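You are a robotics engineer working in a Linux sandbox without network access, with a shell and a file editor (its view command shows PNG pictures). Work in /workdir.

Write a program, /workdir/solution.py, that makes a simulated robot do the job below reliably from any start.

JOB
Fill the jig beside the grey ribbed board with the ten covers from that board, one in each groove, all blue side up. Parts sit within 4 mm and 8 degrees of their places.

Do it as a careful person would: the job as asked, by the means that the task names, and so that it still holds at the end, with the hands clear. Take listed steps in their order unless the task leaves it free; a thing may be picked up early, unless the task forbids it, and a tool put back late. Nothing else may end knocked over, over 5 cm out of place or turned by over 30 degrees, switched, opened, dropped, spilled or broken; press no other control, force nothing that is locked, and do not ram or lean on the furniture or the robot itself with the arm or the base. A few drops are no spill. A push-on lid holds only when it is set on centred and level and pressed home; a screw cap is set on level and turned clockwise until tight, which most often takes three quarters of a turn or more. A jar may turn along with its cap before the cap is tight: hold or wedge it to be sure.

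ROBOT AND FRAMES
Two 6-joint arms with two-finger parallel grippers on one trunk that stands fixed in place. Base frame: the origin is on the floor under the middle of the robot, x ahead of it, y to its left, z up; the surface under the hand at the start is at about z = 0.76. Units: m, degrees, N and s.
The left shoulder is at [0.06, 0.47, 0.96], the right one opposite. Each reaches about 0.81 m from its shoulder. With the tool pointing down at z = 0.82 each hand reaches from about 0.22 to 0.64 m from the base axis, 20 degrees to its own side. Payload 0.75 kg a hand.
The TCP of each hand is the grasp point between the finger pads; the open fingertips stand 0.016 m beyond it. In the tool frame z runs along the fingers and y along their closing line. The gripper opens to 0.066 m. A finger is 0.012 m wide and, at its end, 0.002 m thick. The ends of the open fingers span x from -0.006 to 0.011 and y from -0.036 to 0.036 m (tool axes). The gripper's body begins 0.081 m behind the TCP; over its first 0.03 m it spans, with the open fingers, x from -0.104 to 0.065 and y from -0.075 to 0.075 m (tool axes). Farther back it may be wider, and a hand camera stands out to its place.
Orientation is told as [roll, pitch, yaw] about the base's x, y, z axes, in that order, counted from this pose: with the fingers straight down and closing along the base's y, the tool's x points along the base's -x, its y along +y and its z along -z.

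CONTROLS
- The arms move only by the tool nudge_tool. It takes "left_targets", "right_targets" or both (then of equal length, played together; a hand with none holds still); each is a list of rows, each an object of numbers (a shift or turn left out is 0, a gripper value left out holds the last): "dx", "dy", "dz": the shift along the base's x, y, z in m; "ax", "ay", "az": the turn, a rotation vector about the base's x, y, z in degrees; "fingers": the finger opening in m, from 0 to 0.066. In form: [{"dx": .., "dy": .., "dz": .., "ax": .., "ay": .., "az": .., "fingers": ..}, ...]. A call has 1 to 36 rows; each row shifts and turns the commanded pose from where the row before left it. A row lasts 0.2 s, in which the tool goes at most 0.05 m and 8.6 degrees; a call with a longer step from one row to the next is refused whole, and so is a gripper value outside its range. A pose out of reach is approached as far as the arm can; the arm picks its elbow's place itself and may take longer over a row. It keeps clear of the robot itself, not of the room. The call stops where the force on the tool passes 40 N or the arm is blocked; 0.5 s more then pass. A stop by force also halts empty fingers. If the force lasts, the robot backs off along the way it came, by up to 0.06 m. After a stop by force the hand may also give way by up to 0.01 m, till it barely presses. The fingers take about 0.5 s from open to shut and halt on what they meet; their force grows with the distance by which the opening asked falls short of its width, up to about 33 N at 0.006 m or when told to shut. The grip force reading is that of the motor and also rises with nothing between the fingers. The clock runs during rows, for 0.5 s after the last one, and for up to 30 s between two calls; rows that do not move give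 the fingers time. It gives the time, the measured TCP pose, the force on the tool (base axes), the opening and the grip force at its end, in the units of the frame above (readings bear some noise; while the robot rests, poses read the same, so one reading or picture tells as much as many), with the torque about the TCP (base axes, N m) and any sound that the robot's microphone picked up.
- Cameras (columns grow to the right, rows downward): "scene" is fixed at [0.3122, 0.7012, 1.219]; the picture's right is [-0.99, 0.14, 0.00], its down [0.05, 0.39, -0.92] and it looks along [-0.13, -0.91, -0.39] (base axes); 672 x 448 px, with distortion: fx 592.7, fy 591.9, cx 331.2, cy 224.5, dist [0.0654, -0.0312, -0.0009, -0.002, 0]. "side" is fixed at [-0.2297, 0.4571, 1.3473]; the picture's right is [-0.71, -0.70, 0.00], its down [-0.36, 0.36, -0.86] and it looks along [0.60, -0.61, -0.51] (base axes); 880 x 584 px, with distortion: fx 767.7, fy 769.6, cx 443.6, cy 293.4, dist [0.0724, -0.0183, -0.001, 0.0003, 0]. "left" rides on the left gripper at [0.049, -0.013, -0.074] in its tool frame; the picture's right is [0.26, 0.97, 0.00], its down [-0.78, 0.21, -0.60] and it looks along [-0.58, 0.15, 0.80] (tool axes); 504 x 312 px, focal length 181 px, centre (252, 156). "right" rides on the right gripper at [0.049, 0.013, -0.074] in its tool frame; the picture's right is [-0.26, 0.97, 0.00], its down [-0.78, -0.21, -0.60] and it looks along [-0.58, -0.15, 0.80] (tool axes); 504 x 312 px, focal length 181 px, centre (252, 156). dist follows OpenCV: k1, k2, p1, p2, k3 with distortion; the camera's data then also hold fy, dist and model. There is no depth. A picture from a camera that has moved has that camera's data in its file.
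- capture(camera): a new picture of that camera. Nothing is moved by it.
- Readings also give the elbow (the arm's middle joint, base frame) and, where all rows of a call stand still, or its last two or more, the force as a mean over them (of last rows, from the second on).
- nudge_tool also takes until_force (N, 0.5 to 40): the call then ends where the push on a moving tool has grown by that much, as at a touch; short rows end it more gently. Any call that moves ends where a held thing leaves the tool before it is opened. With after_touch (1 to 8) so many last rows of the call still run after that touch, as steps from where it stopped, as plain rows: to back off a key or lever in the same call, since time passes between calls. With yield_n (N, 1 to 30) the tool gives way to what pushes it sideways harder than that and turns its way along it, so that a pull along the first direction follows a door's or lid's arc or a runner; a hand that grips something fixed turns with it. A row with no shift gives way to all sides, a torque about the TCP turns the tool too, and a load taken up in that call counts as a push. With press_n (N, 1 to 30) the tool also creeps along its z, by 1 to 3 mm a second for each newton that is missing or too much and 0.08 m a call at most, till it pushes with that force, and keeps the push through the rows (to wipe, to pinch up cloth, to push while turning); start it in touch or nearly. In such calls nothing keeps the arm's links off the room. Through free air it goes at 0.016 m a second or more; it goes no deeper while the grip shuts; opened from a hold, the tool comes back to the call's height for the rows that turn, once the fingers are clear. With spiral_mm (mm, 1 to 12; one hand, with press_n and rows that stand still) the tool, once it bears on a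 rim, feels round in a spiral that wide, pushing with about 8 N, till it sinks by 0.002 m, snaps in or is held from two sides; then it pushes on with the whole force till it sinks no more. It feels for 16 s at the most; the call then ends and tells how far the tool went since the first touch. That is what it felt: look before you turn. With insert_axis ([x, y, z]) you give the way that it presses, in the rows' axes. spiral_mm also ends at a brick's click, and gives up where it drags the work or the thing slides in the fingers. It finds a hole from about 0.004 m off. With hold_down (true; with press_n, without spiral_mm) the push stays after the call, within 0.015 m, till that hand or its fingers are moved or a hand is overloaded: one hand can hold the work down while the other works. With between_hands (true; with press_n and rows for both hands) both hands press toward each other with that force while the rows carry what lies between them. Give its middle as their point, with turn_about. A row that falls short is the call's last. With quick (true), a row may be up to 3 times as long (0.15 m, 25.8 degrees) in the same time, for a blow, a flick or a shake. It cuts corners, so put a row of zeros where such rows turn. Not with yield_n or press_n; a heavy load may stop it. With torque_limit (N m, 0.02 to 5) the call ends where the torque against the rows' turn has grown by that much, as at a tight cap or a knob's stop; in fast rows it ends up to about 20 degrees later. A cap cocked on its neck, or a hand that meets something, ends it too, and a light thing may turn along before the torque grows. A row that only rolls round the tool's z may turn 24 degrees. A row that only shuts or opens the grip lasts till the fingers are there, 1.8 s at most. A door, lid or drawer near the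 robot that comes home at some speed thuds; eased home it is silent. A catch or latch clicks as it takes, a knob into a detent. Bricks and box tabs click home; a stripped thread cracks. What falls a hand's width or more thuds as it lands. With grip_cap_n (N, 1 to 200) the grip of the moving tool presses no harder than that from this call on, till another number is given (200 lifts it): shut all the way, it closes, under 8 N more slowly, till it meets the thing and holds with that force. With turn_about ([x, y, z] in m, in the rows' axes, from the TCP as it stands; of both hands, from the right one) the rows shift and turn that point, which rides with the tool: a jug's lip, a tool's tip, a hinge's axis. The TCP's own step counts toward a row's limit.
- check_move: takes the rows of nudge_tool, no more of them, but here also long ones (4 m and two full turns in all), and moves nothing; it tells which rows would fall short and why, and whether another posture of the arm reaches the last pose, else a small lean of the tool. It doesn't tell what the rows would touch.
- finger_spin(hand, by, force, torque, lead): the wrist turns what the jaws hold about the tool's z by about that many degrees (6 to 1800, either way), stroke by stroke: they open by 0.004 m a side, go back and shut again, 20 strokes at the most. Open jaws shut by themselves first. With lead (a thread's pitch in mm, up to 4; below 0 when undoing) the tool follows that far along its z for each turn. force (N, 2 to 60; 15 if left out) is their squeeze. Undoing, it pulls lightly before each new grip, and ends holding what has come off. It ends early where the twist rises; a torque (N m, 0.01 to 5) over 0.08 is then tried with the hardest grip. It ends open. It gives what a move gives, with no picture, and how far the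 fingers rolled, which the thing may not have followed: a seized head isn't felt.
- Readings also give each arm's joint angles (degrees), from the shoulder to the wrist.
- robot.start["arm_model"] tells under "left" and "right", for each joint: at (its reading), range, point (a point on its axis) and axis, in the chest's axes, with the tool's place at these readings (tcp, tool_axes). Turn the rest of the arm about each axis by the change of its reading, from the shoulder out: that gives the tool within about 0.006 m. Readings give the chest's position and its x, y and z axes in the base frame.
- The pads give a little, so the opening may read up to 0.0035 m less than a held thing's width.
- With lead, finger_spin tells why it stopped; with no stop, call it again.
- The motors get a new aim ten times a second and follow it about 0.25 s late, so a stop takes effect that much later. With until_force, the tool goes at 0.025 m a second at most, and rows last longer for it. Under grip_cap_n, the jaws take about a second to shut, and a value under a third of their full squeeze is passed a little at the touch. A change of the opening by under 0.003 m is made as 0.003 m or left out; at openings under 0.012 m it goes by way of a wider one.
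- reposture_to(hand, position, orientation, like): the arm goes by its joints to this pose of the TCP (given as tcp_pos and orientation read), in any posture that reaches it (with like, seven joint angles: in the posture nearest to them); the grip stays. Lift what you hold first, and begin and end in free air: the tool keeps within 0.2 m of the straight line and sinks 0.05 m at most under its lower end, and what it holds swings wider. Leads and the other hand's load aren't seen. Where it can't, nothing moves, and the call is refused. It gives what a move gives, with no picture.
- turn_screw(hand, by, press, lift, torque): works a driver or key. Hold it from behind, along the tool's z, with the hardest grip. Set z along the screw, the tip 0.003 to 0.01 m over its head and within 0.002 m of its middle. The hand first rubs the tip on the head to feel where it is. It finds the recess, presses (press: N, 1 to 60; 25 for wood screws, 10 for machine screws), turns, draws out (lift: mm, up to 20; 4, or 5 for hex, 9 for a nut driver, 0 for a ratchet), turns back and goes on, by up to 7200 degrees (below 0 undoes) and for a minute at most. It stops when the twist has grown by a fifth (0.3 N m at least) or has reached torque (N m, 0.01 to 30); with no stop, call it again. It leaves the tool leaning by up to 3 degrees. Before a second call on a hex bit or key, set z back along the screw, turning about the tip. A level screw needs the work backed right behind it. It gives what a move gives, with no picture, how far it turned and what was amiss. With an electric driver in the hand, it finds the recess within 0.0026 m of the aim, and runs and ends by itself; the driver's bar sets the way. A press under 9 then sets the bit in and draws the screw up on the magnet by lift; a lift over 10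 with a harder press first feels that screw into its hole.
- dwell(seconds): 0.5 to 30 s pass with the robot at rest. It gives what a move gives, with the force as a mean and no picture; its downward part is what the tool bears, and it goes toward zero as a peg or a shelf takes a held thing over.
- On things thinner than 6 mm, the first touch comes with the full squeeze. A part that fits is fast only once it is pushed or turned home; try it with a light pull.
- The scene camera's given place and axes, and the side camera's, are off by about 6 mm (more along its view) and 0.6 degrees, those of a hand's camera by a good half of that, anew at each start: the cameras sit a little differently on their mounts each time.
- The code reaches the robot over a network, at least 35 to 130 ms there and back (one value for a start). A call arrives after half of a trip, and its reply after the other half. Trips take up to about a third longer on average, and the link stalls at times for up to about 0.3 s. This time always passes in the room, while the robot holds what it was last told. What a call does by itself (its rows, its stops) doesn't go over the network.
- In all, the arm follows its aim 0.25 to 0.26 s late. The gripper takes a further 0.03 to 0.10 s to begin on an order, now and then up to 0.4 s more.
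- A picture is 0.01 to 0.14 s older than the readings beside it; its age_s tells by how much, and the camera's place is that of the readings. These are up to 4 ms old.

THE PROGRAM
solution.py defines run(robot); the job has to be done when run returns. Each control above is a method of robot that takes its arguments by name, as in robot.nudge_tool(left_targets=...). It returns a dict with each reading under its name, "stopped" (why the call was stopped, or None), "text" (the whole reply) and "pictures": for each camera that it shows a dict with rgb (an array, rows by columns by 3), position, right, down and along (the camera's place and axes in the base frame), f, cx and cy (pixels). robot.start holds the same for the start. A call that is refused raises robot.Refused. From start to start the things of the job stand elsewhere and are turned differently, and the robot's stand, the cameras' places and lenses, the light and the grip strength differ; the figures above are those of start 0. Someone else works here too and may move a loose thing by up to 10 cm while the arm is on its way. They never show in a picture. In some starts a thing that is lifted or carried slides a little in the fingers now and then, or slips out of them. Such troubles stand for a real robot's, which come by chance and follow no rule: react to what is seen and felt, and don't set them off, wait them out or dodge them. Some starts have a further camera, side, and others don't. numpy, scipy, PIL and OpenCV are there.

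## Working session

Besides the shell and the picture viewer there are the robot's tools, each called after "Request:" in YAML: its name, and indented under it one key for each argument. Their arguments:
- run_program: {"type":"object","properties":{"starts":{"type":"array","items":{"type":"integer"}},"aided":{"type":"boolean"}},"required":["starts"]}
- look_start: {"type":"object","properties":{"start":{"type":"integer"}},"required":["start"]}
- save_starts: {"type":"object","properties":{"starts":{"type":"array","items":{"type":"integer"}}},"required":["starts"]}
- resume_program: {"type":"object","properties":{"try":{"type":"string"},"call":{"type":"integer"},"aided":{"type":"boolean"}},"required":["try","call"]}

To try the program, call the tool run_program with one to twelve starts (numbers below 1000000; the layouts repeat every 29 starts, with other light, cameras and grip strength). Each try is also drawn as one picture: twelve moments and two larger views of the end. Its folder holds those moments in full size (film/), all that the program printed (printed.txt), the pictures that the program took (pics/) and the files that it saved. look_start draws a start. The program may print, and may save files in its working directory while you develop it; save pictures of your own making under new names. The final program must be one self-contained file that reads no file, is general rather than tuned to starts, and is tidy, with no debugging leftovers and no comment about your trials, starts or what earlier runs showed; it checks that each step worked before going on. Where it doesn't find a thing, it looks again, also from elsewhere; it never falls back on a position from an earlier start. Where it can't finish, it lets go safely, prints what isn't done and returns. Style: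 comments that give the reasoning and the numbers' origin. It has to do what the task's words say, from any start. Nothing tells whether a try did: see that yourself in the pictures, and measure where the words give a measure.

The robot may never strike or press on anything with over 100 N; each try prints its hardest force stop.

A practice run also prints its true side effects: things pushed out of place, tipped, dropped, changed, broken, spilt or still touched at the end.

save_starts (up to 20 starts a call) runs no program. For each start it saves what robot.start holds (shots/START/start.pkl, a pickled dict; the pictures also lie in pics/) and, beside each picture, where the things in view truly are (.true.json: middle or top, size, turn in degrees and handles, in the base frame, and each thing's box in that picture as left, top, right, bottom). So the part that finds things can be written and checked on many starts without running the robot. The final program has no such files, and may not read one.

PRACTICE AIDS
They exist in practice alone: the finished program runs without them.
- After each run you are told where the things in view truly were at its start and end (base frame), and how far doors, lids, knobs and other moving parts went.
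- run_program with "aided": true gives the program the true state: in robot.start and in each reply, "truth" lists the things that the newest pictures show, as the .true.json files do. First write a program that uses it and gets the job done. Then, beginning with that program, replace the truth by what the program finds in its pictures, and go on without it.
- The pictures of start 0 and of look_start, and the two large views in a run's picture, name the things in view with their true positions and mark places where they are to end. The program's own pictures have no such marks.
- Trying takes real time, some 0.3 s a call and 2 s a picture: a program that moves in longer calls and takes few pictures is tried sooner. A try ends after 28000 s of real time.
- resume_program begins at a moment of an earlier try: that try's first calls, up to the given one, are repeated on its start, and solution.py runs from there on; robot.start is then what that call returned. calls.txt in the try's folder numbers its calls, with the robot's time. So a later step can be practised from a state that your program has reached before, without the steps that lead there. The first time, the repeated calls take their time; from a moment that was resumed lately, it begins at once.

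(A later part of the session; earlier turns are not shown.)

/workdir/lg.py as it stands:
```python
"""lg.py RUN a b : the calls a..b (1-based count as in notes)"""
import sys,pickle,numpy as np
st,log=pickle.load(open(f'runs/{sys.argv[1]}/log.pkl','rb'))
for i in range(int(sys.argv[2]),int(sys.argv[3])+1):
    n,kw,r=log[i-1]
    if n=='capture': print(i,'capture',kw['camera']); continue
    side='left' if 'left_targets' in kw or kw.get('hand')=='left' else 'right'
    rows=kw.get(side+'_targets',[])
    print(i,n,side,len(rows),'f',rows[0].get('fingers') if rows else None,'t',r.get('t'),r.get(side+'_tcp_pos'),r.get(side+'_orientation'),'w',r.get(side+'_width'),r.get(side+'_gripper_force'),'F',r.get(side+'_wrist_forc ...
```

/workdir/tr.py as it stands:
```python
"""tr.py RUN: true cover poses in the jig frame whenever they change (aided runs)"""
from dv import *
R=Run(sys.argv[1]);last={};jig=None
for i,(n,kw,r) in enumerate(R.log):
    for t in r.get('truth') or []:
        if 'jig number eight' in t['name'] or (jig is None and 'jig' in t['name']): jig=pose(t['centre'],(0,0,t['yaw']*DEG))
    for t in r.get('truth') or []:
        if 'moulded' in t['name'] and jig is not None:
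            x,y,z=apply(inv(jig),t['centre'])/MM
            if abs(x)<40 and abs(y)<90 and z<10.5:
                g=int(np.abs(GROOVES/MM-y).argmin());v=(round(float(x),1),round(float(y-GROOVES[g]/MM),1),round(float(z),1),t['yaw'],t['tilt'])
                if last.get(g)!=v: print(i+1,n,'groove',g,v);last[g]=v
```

```bash
cd /workdir && for s in 1 2 4 5 6 7; do echo "== $s"; grep . runs/015_start$s/printed.txt | grep -E "Setback|grooves are|Traceback|cpu|filled|stock"; python3 tr.py 015_start$s | awk '{print}' | tail -14; done
```

```text
== 1
[10]  stock 10 0
[263]  filled [1 1 1 1 1 1 1 1 1 1]
10 of 10 grooves are filled.
cpu 19.460300738
23 nudge_tool groove 9 (-1.4, 0.3, 8.0, 165.0, 0)
40 nudge_tool groove 8 (0.6, 0.1, 8.0, 165.0, 0)
59 nudge_tool groove 7 (-0.6, 0.1, 8.0, 165.0, 0)
76 nudge_tool groove 6 (0.4, -0.4, 8.0, 165.0, 0)
97 nudge_tool groove 5 (-1.1, 0.6, 8.0, 165.0, 0)
113 nudge_tool groove 4 (-1.1, -0.1, 8.0, 165.0, 0)
131 nudge_tool groove 3 (-0.4, 0.4, 8.0, 165.0, 0)
147 nudge_tool groove 2 (-0.6, 0.6, 8.0, 165.0, 0)
205 nudge_tool groove 1 (-0.8, 0.8, 8.0, -15.0, 0)
258 nudge_tool groove 0 (0.1, 0.4, 8.0, -15.0, 0)
== 2
[8]  stock 10 0
[254]  filled [1 1 1 1 1 1 1 1 1 1]
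10 of 10 grooves are filled.
cpu 18.925287602
42 nudge_tool groove 8 (-1.3, 0.1, 8.0, -118.0, 0)
59 nudge_tool groove 0 (0.1, 0.4, 8.0, -119.0, 0)
71 nudge_tool groove 8 (-1.3, 0.1, 8.0, -119.0, 0)
73 nudge_tool groove 8 (-0.9, 1.4, 8.0, -119.0, 10)
73 nudge_tool groove 9 (-0.2, 1.9, 9.0, 61.0, 14)
73 nudge_tool groove 7 (0.2, -0.3, 8.0, 62.0, 0)
74 nudge_tool groove 8 (-1.3, 0.1, 8.0, -119.0, 0)
93 nudge_tool groove 6 (1.3, 0.2, 8.0, -119.0, 0)
108 nudge_tool groove 5 (-0.8, 0.2, 8.0, -119.0, 0)
124 nudge_tool groove 1 (-0.0, 0.3, 8.0, -118.0, 0)
158 nudge_tool groove 4 (0.8, -0.2, 8.0, -120.0, 0)
207 nudge_tool groove 3 (0.5, 0.7, 8.0, 61.0, 0)
207 nudge_tool groove 4 (0.8, -0.2, 8.0, -119.0, 0)
250 nudge_tool groove 2 (-0.2, 0.3, 8.0, 61.0, 0)
== 4
[8]  stock 10 0
Setback: the fingers didn't close on a cover.
[19]  filled [0 0 0 0 0 0 0 0 0 0]
[22]  stock 10 0
Setback: the right arm stopped: stopped in row 8 (right hand): the held thing left the tool; the commanded pose is now the measured one.
[43]  filled [0 0 0 0 0 0 0 0 0 0]
[68]  stock 10 0
Setback: the left arm stopped: stopped in row 35 (left hand): the held thing left the tool; the commanded pose is now the measured one.
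[130]  filled [0 0 1 1 0 0 0 0 0 0]
[147]  stock 8 2
Setback: the left arm stopped: stopped in row 20 (left hand): the held thing left the tool; the commanded pose is now the measured one.
[177]  filled [0 0 1 1 0 0 0 0 0 0]
[196]  stock 9 2
Setback: the fingers didn't close on a cover.
[209]  filled [0 0 1 1 0 0 0 0 0 0]
[228]  stock 9 2
Setback: the fingers didn't close on a cover.
[241]  filled [0 0 1 1 0 0 0 0 0 0]
[260]  stock 9 2
Setback: the left arm stopped: stopped in row 21 (left hand): the held thing left the tool; the commanded pose is now the measured one.
2 of 10 grooves are filled.
cpu 39.740393716
38 nudge_tool groove 0 (-8.0, 0.6, 10.0, -128.0, 180)
78 nudge_tool groove 2 (-0.0, 0.0, 10.0, -90.0, 7)
81 nudge_tool groove 2 (-0.0, 0.0, 8.0, -89.0, 0)
94 nudge_tool groove 2 (-0.0, 0.0, 8.0, -90.0, 5)
95 nudge_tool groove 2 (-1.0, 0.0, 8.0, -90.0, 0)
97 nudge_tool groove 3 (-2.0, 0.2, 8.0, -90.0, 0)
112 nudge_tool groove 0 (-10.0, -1.4, 10.0, -130.0, 180)
161 nudge_tool groove 0 (-10.0, -2.4, 10.0, -130.0, 180)
164 nudge_tool groove 0 (-10.0, -1.4, 10.0, -129.0, 180)
201 nudge_tool groove 2 (-0.0, 0.0, 8.0, -90.0, 0)
202 nudge_tool groove 3 (-1.0, 0.2, 8.0, -90.0, 0)
203 nudge_tool groove 2 (-1.0, 0.0, 8.0, -90.0, 0)
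203 nudge_tool groove 3 (-2.0, 0.2, 8.0, -90.0, 0)
203 nudge_tool groove 0 (-11.0, -1.4, 10.0, -129.0, 180)
== 5
[8]  stock 10 0
Setback: the fingers didn't close on a cover.
[88]  filled [0 0 0 0 0 0 0 1 1 1]
[91]  stock 7 3
Setback: the left arm stopped: stopped in row 4 (left hand): the held thing left the tool; the commanded pose is now the measured one.
[234]  filled [0 0 0 1 1 1 1 1 1 1]
[237]  stock 3 7
[351]  filled [1 1 1 1 1 1 1 1 1 1]
10 of 10 grooves are filled.
cpu 26.500029639
25 nudge_tool groove 9 (1.8, -0.2, 8.0, -71.0, 0)
47 nudge_tool groove 8 (-1.4, -0.2, 8.0, -70.0, 0)
64 nudge_tool groove 7 (-0.2, 0.3, 8.0, -70.0, 0)
121 nudge_tool groove 7 (-1.2, 0.7, 8.0, -70.0, 5)
122 capture groove 7 (-0.8, 1.6, 8.0, -70.0, 6)
123 nudge_tool groove 7 (-1.2, 0.7, 8.0, -70.0, 0)
127 nudge_tool groove 6 (-0.7, -0.7, 8.0, -70.0, 0)
159 nudge_tool groove 6 (-0.7, -0.7, 8.0, -69.0, 0)
159 nudge_tool groove 5 (0.9, 0.8, 8.0, -69.0, 0)
181 nudge_tool groove 4 (-2.4, 0.8, 8.0, -69.0, 0)
218 nudge_tool groove 3 (-0.6, 0.1, 8.0, -70.0, 0)
254 nudge_tool groove 2 (0.2, -0.3, 8.0, -70.0, 0)
301 nudge_tool groove 1 (-0.8, -0.1, 8.0, -69.0, 0)
346 nudge_tool groove 0 (0.1, -0.5, 8.0, -70.0, 0)
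== 6
[8]  stock 10 0
[250]  filled [1 1 1 1 1 1 1 1 0 1]
Setback: a cover isn't where it was.
[256]  filled [1 1 1 1 1 1 1 1 0 1]
[259]  stock 2 9
Setback: a cover isn't where it was.
[266]  filled [1 1 1 1 1 1 1 1 0 1]
[269]  stock 2 9
Setback: a cover isn't where it was.
[276]  filled [1 1 1 1 1 1 1 1 0 1]
[279]  stock 2 9
Setback: a cover isn't where it was.
[286]  filled [1 1 1 1 1 1 1 1 0 1]
[289]  stock 2 9
Setback: a cover isn't where it was.
[296]  filled [1 1 1 1 1 1 1 1 0 1]
[299]  stock 2 9
Setback: a cover isn't where it was.
[306]  filled [1 1 1 1 1 1 1 1 0 1]
[309]  stock 2 9
Setback: a cover isn't where it was.
9 of 10 grooves are filled.
cpu 26.589100492
21 nudge_tool groove 0 (-0.1, -0.2, 8.0, -52.0, 0)
39 nudge_tool groove 1 (-0.3, 0.6, 8.0, -51.0, 0)
55 nudge_tool groove 9 (0.9, -0.4, 8.0, -52.0, 0)
68 nudge_tool groove 8 (-0.5, 0.1, 8.0, -51.0, 0)
80 nudge_tool groove 8 (-0.5, 0.1, 8.0, -51.0, 1)
82 nudge_tool groove 9 (1.5, 0.4, 8.0, -51.0, 0)
82 nudge_tool groove 8 (0.6, 3.0, 9.0, -51.0, 26)
82 nudge_tool groove 7 (-2.4, -0.3, 8.0, -51.0, 0)
98 nudge_tool groove 2 (1.8, -0.5, 8.0, -51.0, 0)
132 nudge_tool groove 3 (0.2, 0.2, 8.0, -51.0, 0)
149 nudge_tool groove 4 (0.7, 0.4, 8.0, -52.0, 0)
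196 nudge_tool groove 5 (0.7, -0.2, 8.0, -51.0, 0)
246 nudge_tool groove 6 (1.2, -0.0, 8.0, -52.0, 0)
== 7
[8]  stock 10 0
Setback: the left hand doesn't come to its place.
Setback: the left hand doesn't come to its place.
Setback: the left arm stopped: stopped in row 11 (left hand): the held thing left the tool; the commanded pose is now the measured one.
[121]  filled [1 0 0 0 0 0 0 1 1 1]
[124]  stock 6 4
[328]  filled [0 1 1 1 1 1 1 1 1 1]
Setback: a cover isn't where it was.
[334]  filled [0 1 1 1 1 1 1 1 1 1]
[337]  stock 2 9
Setback: the fingers didn't close on a cover.
[360]  filled [0 1 1 1 1 1 1 1 1 1]
[363]  stock 1 9
Setback: the right arm stopped: its fingers are empty.
[415]  filled [0 1 1 1 1 1 1 1 1 1]
[418]  stock 2 9
Setback: a cover isn't where it was.
9 of 10 grooves are filled.
cpu 28.988235124
113 nudge_tool groove 9 (0.0, -0.6, 8.0, -15.0, 7)
114 nudge_tool groove 9 (4.4, 2.5, 9.0, -12.0, 20)
116 nudge_tool groove 9 (3.9, 0.3, 8.0, -14.0, 0)
143 nudge_tool groove 3 (-0.7, 0.4, 8.0, 166.0, 0)
158 nudge_tool groove 4 (-0.2, 0.1, 8.0, 165.0, 0)
175 nudge_tool groove 9 (3.7, 1.3, 8.0, -14.0, 6)
175 nudge_tool groove 8 (0.3, 0.8, 10.0, -15.0, 4)
178 nudge_tool groove 8 (1.5, 0.1, 8.0, -14.0, 0)
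178 nudge_tool groove 2 (-1.2, 0.6, 8.0, 166.0, 0)
179 nudge_tool groove 8 (1.2, 1.1, 8.0, -15.0, 0)
217 nudge_tool groove 5 (-1.0, 0.6, 8.0, -14.0, 0)
267 nudge_tool groove 6 (0.5, 0.6, 10.0, 165.0, 5)
270 nudge_tool groove 6 (-0.5, 0.4, 8.0, 166.0, 0)
323 nudge_tool groove 7 (0.0, 0.1, 8.0, 166.0, 0)
```

```bash
cd /workdir && cat th.py; grep . runs/015_start2/printed.txt | grep -v -E "band" | awk -F'[][]' '$2>=60 && $2<=76'; python3 lg.py 015_start2 66 75; python3 th.py 015_start2 66 74
```

```text
"""th.py RUN a b: the held cover's truth next to the readings"""
from dv import *
R=Run(sys.argv[1]);last=dict(R.st)
for i,(n,kw,r) in enumerate(R.log):
    last.update({k:v for k,v in r.items() if k.startswith(('left_','right_'))})
    if not int(sys.argv[2])<=i+1<=int(sys.argv[3]): continue
    side='left' if 'left_targets' in kw or 'left' in (kw.get('hand'),kw.get('camera')) else 'right'
    tcp=np.array(last[side+'_tcp_pos']);C=[t for t in r.get('truth') or [] if 'moulded' in t['name']]
    t=min(C,key=lambda t:np.linalg.norm(t['centre']-tcp),default=None)
    rows=kw.get(side+'_targets',[])
    print(i+1,n[:7],side[0],len(rows),rows[0].get('fingers','') if rows else '',r.get('t'),tcp*1e3,last[side+'_orientation'],last[side+'_width'],last[side+'_gripper_force'],t and (np.array(t['centre'])*1e3-tcp*1e3,t['yaw'],t['tilt']),(r.get('stopped') or '')[:60])
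[61]   picture 18 right
[61]    level 143 0.79 turn [0.1 0.1] rise 0.0 tilt [2.2 1.8] lift 1.7 doubt [0.4 0.2]
[61]   jig [ 379.5 -119.9  776. ] 62.7
[61]     seat 0 [ 0.6  0.3  0.2  0.   0.1 -1.1] 48 0.96
[61] choose right True [399.3  10.5 776.1] -103 lean 10 effort 19
[63]   picture 19 right
[63]    level 51 0.94 turn [-0.4  0.4] rise 0.1 tilt [1.8 2.2] lift 1.8 doubt [1.1 0.4]
[63]   board [327.8  59.3 771. ] 82.1
[63]     cover True [399.4   9.4 776.9] -103 57 0.98
[63]   away [ 0.6  0.7 -1.5 -0.4  0.4  0.5]
[64]    settle 0 [-0.8 -0.6  0.4]
[65]   shut 0.0118 [-0.9 -0.7  0.6]
[67]   picture 20 right
[67]    held [-0.2 -0.1  0.3 -0.  -0.2  0.3] tip in cover [ 9.9  0.  -3.4] 34 0.94 [0.3 0.2 0.6 1.  2.1 0.4]
[67] fill right 7 0
[70]   picture 21 right
[70]    held [-0.5 -0.3 -0.2  0.1 -1.1  0.1] tip in cover [10.3  0.3 -3. ] 35 0.97 [0.3 0.2 0.6 1.  2.3 0.4]
[70]    level 137 0.88 turn [0.1 1.4] rise -1.2 tilt [2.  3.6] lift 0.6 doubt [0.4 0.3]
[70]   jig [ 382.4 -118.4  776. ] 62.2
[70]   miss [-2.3  1.2 24.6  1.  -0.4  0.1] fall 5.9
[71]    settle 0 [-0.7 -0.5  0.3]
[72]   picture 22 right
[72]    held [-0.2  0.1  0.8 -0.   2.1 -0.1] tip in cover [10.1 -0.1 -3.4] 35 0.97 [0.2 0.2 0.7 1.  2.  0.4]
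[72]    level 132 0.85 turn [-0.   0.1] rise -0.1 tilt [2.  3.7] lift 0.5 doubt [0.2 0.2]
[72]   jig [ 382.5 -117.8  776. ] 62.4
[72]   miss [ 0.2 -0.4  0.3 -0.3  3.  -0.2] fall 6.1
[75]   picture 23 right
[75]    level 138 0.82 turn [0.1 0.1] rise -0.1 tilt [2.  3.8] lift 0.4 doubt [0.2 0.2]
[75]   jig [ 382.4 -118.   776. ] 62.2
[75]     seat 7 [ 0.2 -0.4  0.1 -0.  -0.   0.5] 44 0.92
[75] choose right True [255.9 107.5 775.9] 86 lean -20 effort 27
66 nudge_tool right 4 f None t 148.1 [0.3927, -0.0065, 0.8048] [2.2, 8.0, -102.7] w 0.0118 33.2 F [-0.6, -1.9, -4.2] None 
67 capture right
68 nudge_tool right 36 f None t 156.2 [0.3533, -0.0797, 0.8375] [-2.9, 8.8, 61.6] w 0.0118 32.8 F [2.2, 2.4, 2.8] None 
69 nudge_tool right 6 f None t 158.0 [0.3541, -0.0877, 0.8201] [-3.2, 10.8, 61.5] w 0.0118 32.9 F [1.4, 0.9, -0.4] None 
70 capture right
71 nudge_tool right 13 f None t 161.8 [0.3567, -0.0858, 0.795] [-4.5, 11.0, 61.4] w 0.0118 33.0 F [-1.6, -1.3, -0.6] None 
72 capture right
73 nudge_tool right 3 f 0.0155 t 163.6 [0.3566, -0.0858, 0.7949] [-4.4, 11.0, 61.4] w 0.0158 0.1 F [-0.2, -0.2, 0.6] None 
74 nudge_tool right 4 f None t 165.1 [0.3554, -0.0875, 0.8153] [-4.3, 11.6, 61.4] w 0.0158 0.0 F [-0.8, -0.4, -4.0] None 
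75 capture right
66 nudge_t r 4  148.1 [392.7  -6.5 804.8] [2.2, 8.0, -102.7] 0.0118 33.2 (array([  5.3,  10.5, -13.8]), -103.0, 2) 
67 capture r 0  None [392.7  -6.5 804.8] [2.2, 8.0, -102.7] 0.0118 33.2 (array([  5.3,  10.5, -13.8]), -103.0, 2) 
68 nudge_t r 36  156.2 [353.3 -79.7 837.5] [-2.9, 8.8, 61.6] 0.0118 32.8 (array([ -9.3, -17.3, -14.5]), 61.0, 3) 
69 nudge_t r 6  158.0 [354.1 -87.7 820.1] [-3.2, 10.8, 61.5] 0.0118 32.9 (array([ -9.1, -17.3, -14.1]), 61.0, 3) 
70 capture r 0  None [354.1 -87.7 820.1] [-3.2, 10.8, 61.5] 0.0118 32.9 (array([ -9.1, -17.3, -14.1]), 61.0, 3) 
71 nudge_t r 13  161.8 [356.7 -85.8 795. ] [-4.5, 11.0, 61.4] 0.0118 33.0 (array([ -8.7, -18.2, -15. ]), 61.0, 2) 
72 capture r 0  None [356.7 -85.8 795. ] [-4.5, 11.0, 61.4] 0.0118 33.0 (array([ -8.7, -18.2, -15. ]), 61.0, 2) 
73 nudge_t r 3 0.0155 163.6 [356.6 -85.8 794.9] [-4.4, 11.0, 61.4] 0.0158 0.1 (array([ -8.6, -18.2, -18.9]), 62.0, 0) 
74 nudge_t r 4  165.1 [355.4 -87.5 815.3] [-4.3, 11.6, 61.4] 0.0158 0.0 (array([ -7.4, -16.5, -39.3]), 62.0, 0) 
```

```bash
cd /workdir && grep . runs/015_start6/printed.txt | grep -v -E "band" | awk -F'[][]' '$2>=69 && $2<=84'; python3 lg.py 015_start6 74 83; python3 th.py 015_start6 74 83
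```

```text
[70]   picture 23 left
[70]    level 139 0.87 turn [ 0.1 -0.1] rise -0.1 tilt [ 2.5 -2.5] lift -0.4 doubt [0.1 0.1]
[70]   jig [ 316.3 -109.3  776. ] -50.9
[70]     seat 8 [-2.  -0.4  0.   0.1 -0.1  0.1] 50 1.0
[70] choose left True [373.3 120.3 776.2] -86 lean -20 effort 31
[72]   picture 24 left
[72]    level 69 0.62 turn [-0.3 -0.3] rise 0.4 tilt [ 2.2 -2.8] lift -0.0 doubt [0.3 0.6]
[72]   board [375.2  78.4 771. ] -87.7
[72]     cover True [375.  119.3 776.6] -86 56 0.97
[72]   away [ 0.6  1.3  1.5  0.6 -0.3  0.1]
[73]    settle 0 [-0.8  0.5  0.9]
[74]    settle 1 [-1.9  0.4 -0.5]
[75]   shut 0.012 [-1.8  0.2 -0.4]
[77]   picture 25 left
[77]    held [-0.5  0.2  0.9  0.2 -1.7  0. ] tip in cover [10.9 -0.2 -2.1] 31 0.94 [0.6 0.2 0.7 1.  0.9 0.4]
[77] fill left 7 0
[79]   picture 26 left
[79]    held [-0.3  0.1  0.5  0.1 -2.9 -0.1] tip in cover [10.7 -0.1 -1.9] 27 0.82 [0.6 0.2 0.7 1.  1.  0.5]
[79]    level 157 0.92 turn [0.1 0.2] rise -0.7 tilt [ 2.2 -2.7] lift -0.7 doubt [0.2 0.2]
[79]   jig [ 316.3 -109.1  776. ] -51.0
[79]   miss [-0.  -0.8 21.9 -0.2 -0.9  0.3] fall 5.6
[80]    settle 0 [1.2 0.5 0.7]
[81]   picture 27 left
[81]    held [-0.6 -0.   0.7  0.1 -2.1 -0.3] tip in cover [11.   0.1 -2.1] 32 0.94 [0.6 0.2 0.7 1.  0.9 0.4]
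[81]    level 127 0.82 turn [-0.1  0.1] rise 0.1 tilt [ 2.2 -2.6] lift -0.6 doubt [0.1 0.1]
[81]   jig [ 316.5 -109.3  776. ] -50.8
[81]   miss [-1.6  0.4 -0.7 -0.   1.1 -0.4] fall 5.8
[84]   picture 28 left
[84]    level 144 0.77 turn [ 0.1 -0.1] rise -0.0 tilt [ 2.2 -2.7] lift -0.6 doubt [0.1 0.1]
[84]   jig [ 316.  -109.4  776. ] -51.0
[84]     seat 7 [-3.2 -0.5  0.   0.  -0.   0.3] 50 0.98
[84] choose right True [414.8  41.4 776.1] -81 lean 20 effort 33
74 nudge_tool left 13 f 0.024 t 162.8 [0.3767, 0.1124, 0.792] [-3.0, -23.4, -84.5] w 0.0239 0.1 F [0.5, -0.3, 0.9] None 
75 nudge_tool left 3 f 0.0 t 164.1 [0.3765, 0.1125, 0.7918] [-3.0, -23.4, -84.6] w 0.012 23.8 F [1.7, -1.4, 1.6] None 
76 nudge_tool left 4 f None t 165.5 [0.3755, 0.1138, 0.814] [-3.1, -23.2, -84.5] w 0.012 24.1 F [-0.1, -0.2, -4.3] None 
77 capture left
78 nudge_tool left 29 f None t 172.0 [0.3506, -0.0923, 0.8205] [-4.0, -18.3, -49.3] w 0.012 24.2 F [3.1, -6.9, 1.1] None 
79 capture left
80 nudge_tool left 13 f None t 175.5 [0.3511, -0.0911, 0.7975] [-3.7, -17.2, -49.9] w 0.012 23.9 F [1.0, -1.7, 1.1] None 
81 capture left
82 nudge_tool left 3 f 0.0155 t 177.5 [0.3511, -0.0909, 0.7972] [-3.7, -17.2, -49.9] w 0.0149 0.0 F [0.8, -0.2, 1.0] None 
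83 nudge_tool left 4 f None t 178.9 [0.3499, -0.0886, 0.8131] [-3.5, -16.5, -49.9] w 0.0149 0.0 F [-1.9, 2.7, -3.0] None 
74 nudge_t l 13 0.024 162.8 [376.7 112.4 792. ] [-3.0, -23.4, -84.5] 0.0239 0.1 (array([ -6.7,   6.6, -19. ]), -88.0, 0) 
75 nudge_t l 3 0.0 164.1 [376.5 112.5 791.8] [-3.0, -23.4, -84.6] 0.012 23.8 (array([ -5.5,   6.5, -17.8]), -87.0, 3) 
76 nudge_t l 4  165.5 [375.5 113.8 814. ] [-3.1, -23.2, -84.5] 0.012 24.1 (array([ -5.5,   7.2, -18. ]), -87.0, 3) 
77 capture l 0  None [375.5 113.8 814. ] [-3.1, -23.2, -84.5] 0.012 24.1 (array([ -5.5,   7.2, -18. ]), -87.0, 3) 
78 nudge_t l 29  172.0 [350.6 -92.3 820.5] [-4.0, -18.3, -49.3] 0.012 24.2 (array([ -7.6,   3.3, -14.5]), -51.0, 5) 
79 capture l 0  None [350.6 -92.3 820.5] [-4.0, -18.3, -49.3] 0.012 24.2 (array([ -7.6,   3.3, -14.5]), -51.0, 5) 
80 nudge_t l 13  175.5 [351.1 -91.1 797.5] [-3.7, -17.2, -49.9] 0.012 23.9 (array([ -8.1,   3.1, -14.5]), -51.0, 5) 
81 capture l 0  None [351.1 -91.1 797.5] [-3.7, -17.2, -49.9] 0.012 23.9 (array([ -8.1,   3.1, -14.5]), -51.0, 5) 
82 nudge_t l 3 0.0155 177.5 [351.1 -90.9 797.2] [-3.7, -17.2, -49.9] 0.0149 0.0 (array([ -9.1,   2.9, -21.2]), -51.0, 0) 
83 nudge_t l 4  178.9 [349.9 -88.6 813.1] [-3.5, -16.5, -49.9] 0.0149 0.0 (array([ -7.9,   0.6, -37.1]), -51.0, 0) 
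```

```bash
cd /workdir && grep . runs/015_start4/printed.txt | grep -v -E "band" | awk -F'[][]' '$2<=44 || /Setback/' | head -90; python3 th.py 015_start4 9 40
```

```text
[5]   picture 1 left
[5]    level 177 0.87 turn [-0.4 -3.1] rise -0.7 tilt [-0.4 -3.1] lift -0.7 doubt [1.6 0.4]
[5]   board [365.2  74.8 771. ] -88.0
[5]     cover True [286.2 109.8 776. ] -84 58 1.0
[5]     cover True [288.8  35.1 776. ] -83 46 1.0
[5]     cover True [325.1 111.4 776. ] -90 57 0.98
[5]     cover True [366.2  35.8 776.2] -83 58 1.0
[5]     cover True [363.5 115.1 776. ] -86 58 1.0
[5]     cover True [404.9  37.5 776. ] -82 58 1.0
[5]     cover True [440.7 115.5 775.8] -94 58 1.0
[5]     cover True [443.3  38.3 776.1] -92 58 1.0
[5]     cover False [327.7  34.3 771.1] -87 58 1.0
[5]     cover False [403.1 115.9 770.9] -89 58 1.0
[8]   picture 2 right
[8]    level 192 1.0 turn [1.7 3.1] rise -0.6 tilt [1.7 3.1] lift -0.6 doubt [2.7 0.9]
[8]   jig [368.  -80.9 776. ] -84.2
[8]  stock 10 0
[8] choose right True [288.8  35.1 776. ] -83 lean 0 effort 8
[11]   picture 3 right
[11]    level 36 0.53 turn [-1.  -0.1] rise -0.9 tilt [0.7 3. ] lift -1.5 doubt [1.5 0.9]
[11]   board [341.6  68.9 771. ] -88.9
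[11]     cover True [278.7  29.9 775.1] -84 50 1.0
[11]   away [10.5  4.6 -1.3 -1.6  0.1  0.9]
[13]   picture 4 right
[13]     cover True [277.5  31.1 774.7] -84 57 0.98
[13]   away [ 0.5 -2.1  0.1 -0.5 -0.1 -0.2]
[14]    settle 0 [-0.2 -0.4  0.1]
[15]   shut 0.0056 [ 0.4 -0.1 -0.7]
Setback: the fingers didn't close on a cover.
[19]   picture 5 right
[19]    level 176 0.92 turn [2.2 0.8] rise 3.1 tilt [2.9 3.8] lift 1.6 doubt [0.6 0.6]
[19]   jig [372.4 -78.  776. ] -83.7
[19]     cover True [ 283.9 -137.8  765. ] -79 3 0.07
[19]     cover True [276.8 -85.3 765. ] -84 4 0.07
[19]     cover False [422.9 -42.4 776. ] -173 26 0.45
[19]     cover False [315.9 -54.1 776.1] -173 27 0.47
[19]     cover False [ 429.  -101.1  776.1] -173 27 0.47
[19]     cover False [ 321.8 -112.7  776. ] -175 28 0.48
[19]     cover False [380.8 -46.8 776.1] -174 27 0.47
[19]     cover False [ 372.6 -107.5  776.1] -174 24 0.41
[19]     cover False [297.6 -79.1 776.1] -84 25 0.43
[19]     cover False [443.4 -62.8 776. ] -96 11 0.19
[19]  filled [0 0 0 0 0 0 0 0 0 0]
[22]   picture 6 left
[22]    level 176 0.87 turn [-0.1  0.1] rise -0.6 tilt [-0.5 -3. ] lift -1.3 doubt [1.2 0.3]
[22]   board [364.3  77.2 771. ] -88.2
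[22]     cover True [285.6 111.7 776. ] -84 58 1.0
[22]     cover True [292.5  38.4 776.1] -88 54 0.93
[22]     cover True [324.2 113.8 776.1] -90 58 1.0
[22]     cover True [362.8 117.  776.1] -87 58 1.0
[22]     cover True [365.2  37.8 776. ] -83 58 1.0
[22]     cover True [439.9 117.2 775.9] -94 58 1.0
[22]     cover True [403.8  39.7 776.1] -82 56 0.97
[22]     cover True [442.2  40.2 776. ] -93 58 1.0
[22]     cover False [326.7  36.7 771.1] -87 58 1.0
[22]     cover False [402.4 118.  770.9] -90 58 1.0
[22]     cover False [400.3 118.7 775.7] -90 58 1.0
[22]  stock 10 0
[22] choose right True [365.2  37.8 776. ] -83 lean 10 effort 21
[25]   picture 7 right
[25]    level 68 0.94 turn [-0.4  0.3] rise 0.6 tilt [2.5 4.1] lift 2.2 doubt [0.5 0.8]
[25]   board [353.6  60.9 771. ] -88.2
[25]     cover True [354.8  21.2 776.1] -83 48 0.98
[25]   away [ 9.6 16.  -0.7 -0.4 -0.2  0.6]
[27]   picture 8 right
[27]    level 69 0.92 turn [-0.1  0.3] rise -0.0 tilt [2.4 4.4] lift 2.2 doubt [0.3 0.4]
[27]   board [350.5  61.9 771. ] -88.0
[27]     cover True [352.4  22.  775.9] -83 57 0.98
[27]   away [ 2.9 -0.9  0.1 -0.2  0.5 -0.2]
[28]    settle 0 [ 1.2  0.7 -0.3]
[29]   shut 0.0118 [ 0.9  0.7 -0.2]
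[31]   picture 9 right
[31]    held [-0.2 -0.2  0.1  0.1  1.   0.4] tip in cover [ 8.4  0.2 -1.9] 33 0.97 [0.2 0.2 0.7 1.  1.8 0.4]
[31] fill right 0 0
[33]   picture 10 right
[33]    held [-0.6 -0.2  0.2  0.   0.6  0.6] tip in cover [ 8.8  0.1 -2. ] 34 1.0 [0.2 0.2 0.7 1.  1.8 0.4]
[33]    level 105 0.95 turn [-0.4 -0.6] rise -0.6 tilt [2.  3.8] lift 1.6 doubt [0.5 0.3]
[33]   jig [366.1 -68.9 776. ] -82.3
[33]   miss [ 6.9  6.5 25.7  0.6 -0.7 -1.2] fall 4.8
[34]    settle 0 [-0.7 -0.3  0.8]
[35]    settle 1 [-0.7 -1.1 -0.1]
[36]    settle 2 [0.3 0.1 0.1]
[37]   picture 11 right
[37]    held [-0.5 -0.1  0.5 -0.   1.4  0.5] tip in cover [ 8.7 -0.  -2.2] 33 0.97 [0.2 0.2 0.7 1.  1.8 0.4]
Setback: the right arm stopped: stopped in row 8 (right hand): the held thing left the tool; the commanded pose is now the measured one.
[43]   picture 12 right
[43]    level 157 0.87 turn [ 0.8 -0. ] rise -0.5 tilt [2.7 3.8] lift 1.1 doubt [0.5 0.5]
[43]   jig [373.3 -77.2 776. ] -83.7
[43]     cover True [274.9 -54.2 765. ] -84 0 0.0
[43]     cover False [317.  -53.  776.1] -173 28 0.48
9 nudge_t r 36 0.024 27.5 [288.6  27.  820.3] [2.7, -1.4, -83.3] 0.0237 0.0 (array([-11.6,   1. , -47.3]), -90.0, 0) 
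10 nudge_t r 4  29.0 [289.7  23.1 813.5] [2.6, -2.1, -83.2] 0.0237 0.0 (array([-12.7,   4.9, -40.5]), -90.0, 0) 
11 capture r 0  None [289.7  23.1 813.5] [2.6, -2.1, -83.2] 0.0237 0.0 (array([-12.7,   4.9, -40.5]), -90.0, 0) 
12 nudge_t r 15 0.024 32.9 [278.5  17.3 814.5] [2.8, -0.7, -84.1] 0.0237 0.0 (array([ -1.5,  10.7, -41.5]), -90.0, 0) 
13 capture r 0  None [278.5  17.3 814.5] [2.8, -0.7, -84.1] 0.0237 0.0 (array([ -1.5,  10.7, -41.5]), -90.0, 0) 
14 nudge_t r 13 0.024 36.4 [277.8  19.  789.3] [2.6, -0.2, -84.0] 0.0237 0.1 (array([ -0.8,   9. , -16.3]), -90.0, 0) 
15 nudge_t r 3 0.0 37.8 [277.9  19.6 790.1] [2.7, -0.1, -84.0] 0.0056 20.9 (array([  0.1,   9.4, -14.1]), -90.0, 59) 
16 nudge_t r 3 0.0155 39.0 [277.8  19.7 790.1] [2.7, 0.0, -84.0] 0.0155 0.1 (array([  2.2,   9.3, -15.1]), -92.0, 30) 
17 nudge_t r 4  40.4 [277.5  17.2 809.9] [2.6, -0.4, -84.0] 0.0155 0.1 (array([  4.5,  11.8, -36.9]), -94.0, 0) 
18 nudge_t r 20 0.066 45.1 [368.  -83.8 901.9] [2.9, -0.9, -84.2] 0.0659 0.1 (array([ -13. ,  102.8, -128.9]), -90.0, 0) 
19 capture r 0  None [368.  -83.8 901.9] [2.9, -0.9, -84.2] 0.0659 0.1 (array([ -13. ,  102.8, -128.9]), -90.0, 0) 
20 nudge_t r 22  50.8 [ 312.6 -378.  1034.7] [-2.4, -5.1, -0.2] 0.0659 0.1 (array([  42.4,  397. , -261.7]), -90.0, 0) 
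21 nudge_t l 24 0.066 56.2 [ 299.7  133.  1006.9] [-2.2, 2.0, -55.0] 0.0659 0.1 (array([ -16.7,  -30. , -233.9]), -91.0, 0) 
22 capture l 0  None [ 299.7  133.  1006.9] [-2.2, 2.0, -55.0] 0.0659 0.1 (array([ -16.7,  -30. , -233.9]), -91.0, 0) 
23 nudge_t l 12  59.9 [ 312.8  378.7 1035.4] [0.3, 2.4, -0.3] 0.0659 0.1 (array([ -29.8, -275.7, -262.4]), -91.0, 0) 
24 nudge_t r 36 0.024 67.8 [365.2  23.5 811.4] [3.7, 6.6, -82.2] 0.0241 0.0 (array([-10.2,  -4.5, -38.4]), -90.0, 0) 
25 capture r 0  None [365.2  23.5 811.4] [3.7, 6.6, -82.2] 0.0241 0.0 (array([-10.2,  -4.5, -38.4]), -90.0, 0) 
26 nudge_t r 16 0.024 71.9 [356.    7.2 811.9] [3.5, 7.2, -82.9] 0.0241 0.1 (array([ -1. ,  11.8, -38.9]), -90.0, 0) 
27 capture r 0  None [356.    7.2 811.9] [3.5, 7.2, -82.9] 0.0241 0.1 (array([ -1. ,  11.8, -38.9]), -90.0, 0) 
28 nudge_t r 13 0.024 75.4 [353.6   9.2 787.3] [4.1, 7.4, -82.6] 0.0241 0.0 (array([  1.4,   9.8, -14.3]), -90.0, 0) 
29 nudge_t r 3 0.0 76.8 [353.6   8.9 787.1] [4.1, 7.4, -82.6] 0.0118 21.2 (array([  1.4,  10.1, -13.1]), -89.0, 5) 
30 nudge_t r 4  78.3 [352.2   6.7 804.9] [3.6, 6.7, -82.6] 0.0118 20.9 (array([  0.8,  10.3, -13.9]), -89.0, 5) 
31 capture r 0  None [352.2   6.7 804.9] [3.6, 6.7, -82.6] 0.0118 20.9 (array([  0.8,  10.3, -12.9]), -89.0, 5) 
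32 nudge_t r 21  83.3 [308.1 -97.2 820.4] [4.2, 6.3, -83.4] 0.0118 21.3 (array([  0.9,  10.2, -14.4]), -91.0, 6) 
33 capture r 0  None [308.1 -97.2 820.4] [4.2, 6.3, -83.4] 0.0118 21.3 (array([  0.9,  10.2, -14.4]), -91.0, 6) 
34 nudge_t r 13  86.9 [301.  -92.  793.6] [3.4, 6.7, -82.3] 0.0118 20.9 (array([  2. ,  10. , -13.6]), -90.0, 5) 
35 nudge_t r 13  90.1 [300.2 -92.2 794.6] [3.4, 6.8, -82.4] 0.0118 20.9 (array([  1.8,  10.2, -13.6]), -90.0, 5) 
36 nudge_t r 13  93.4 [301.1 -91.1 794.6] [3.7, 7.0, -82.6] 0.0118 20.9 (array([  1.9,  10.1, -14.6]), -90.0, 6) 
37 capture r 0  None [301.1 -91.1 794.6] [3.7, 7.0, -82.6] 0.0118 20.9 (array([  1.9,  10.1, -14.6]), -90.0, 6) 
38 nudge_t r 36  96.7 [ 304.5 -101.   863.2] [5.4, 3.3, -56.7] 0.0 16.4 (array([ -0.5,  29. , -85.2]), -128.0, 180) stopped in row 8 (right hand): the held thing left the tool;
39 repostu r 0  97.5 [ 304.6 -100.9  863.2] [5.5, 3.3, -56.6] 0.0 16.0 (array([ -0.6,  28.9, -85.2]), -128.0, 180) 
40 nudge_t r 3 0.0155 99.0 [ 304.5 -101.   863.1] [5.5, 3.3, -56.7] 0.0159 0.2 (array([ -0.5,  29. , -85.1]), -128.0, 180) 
```

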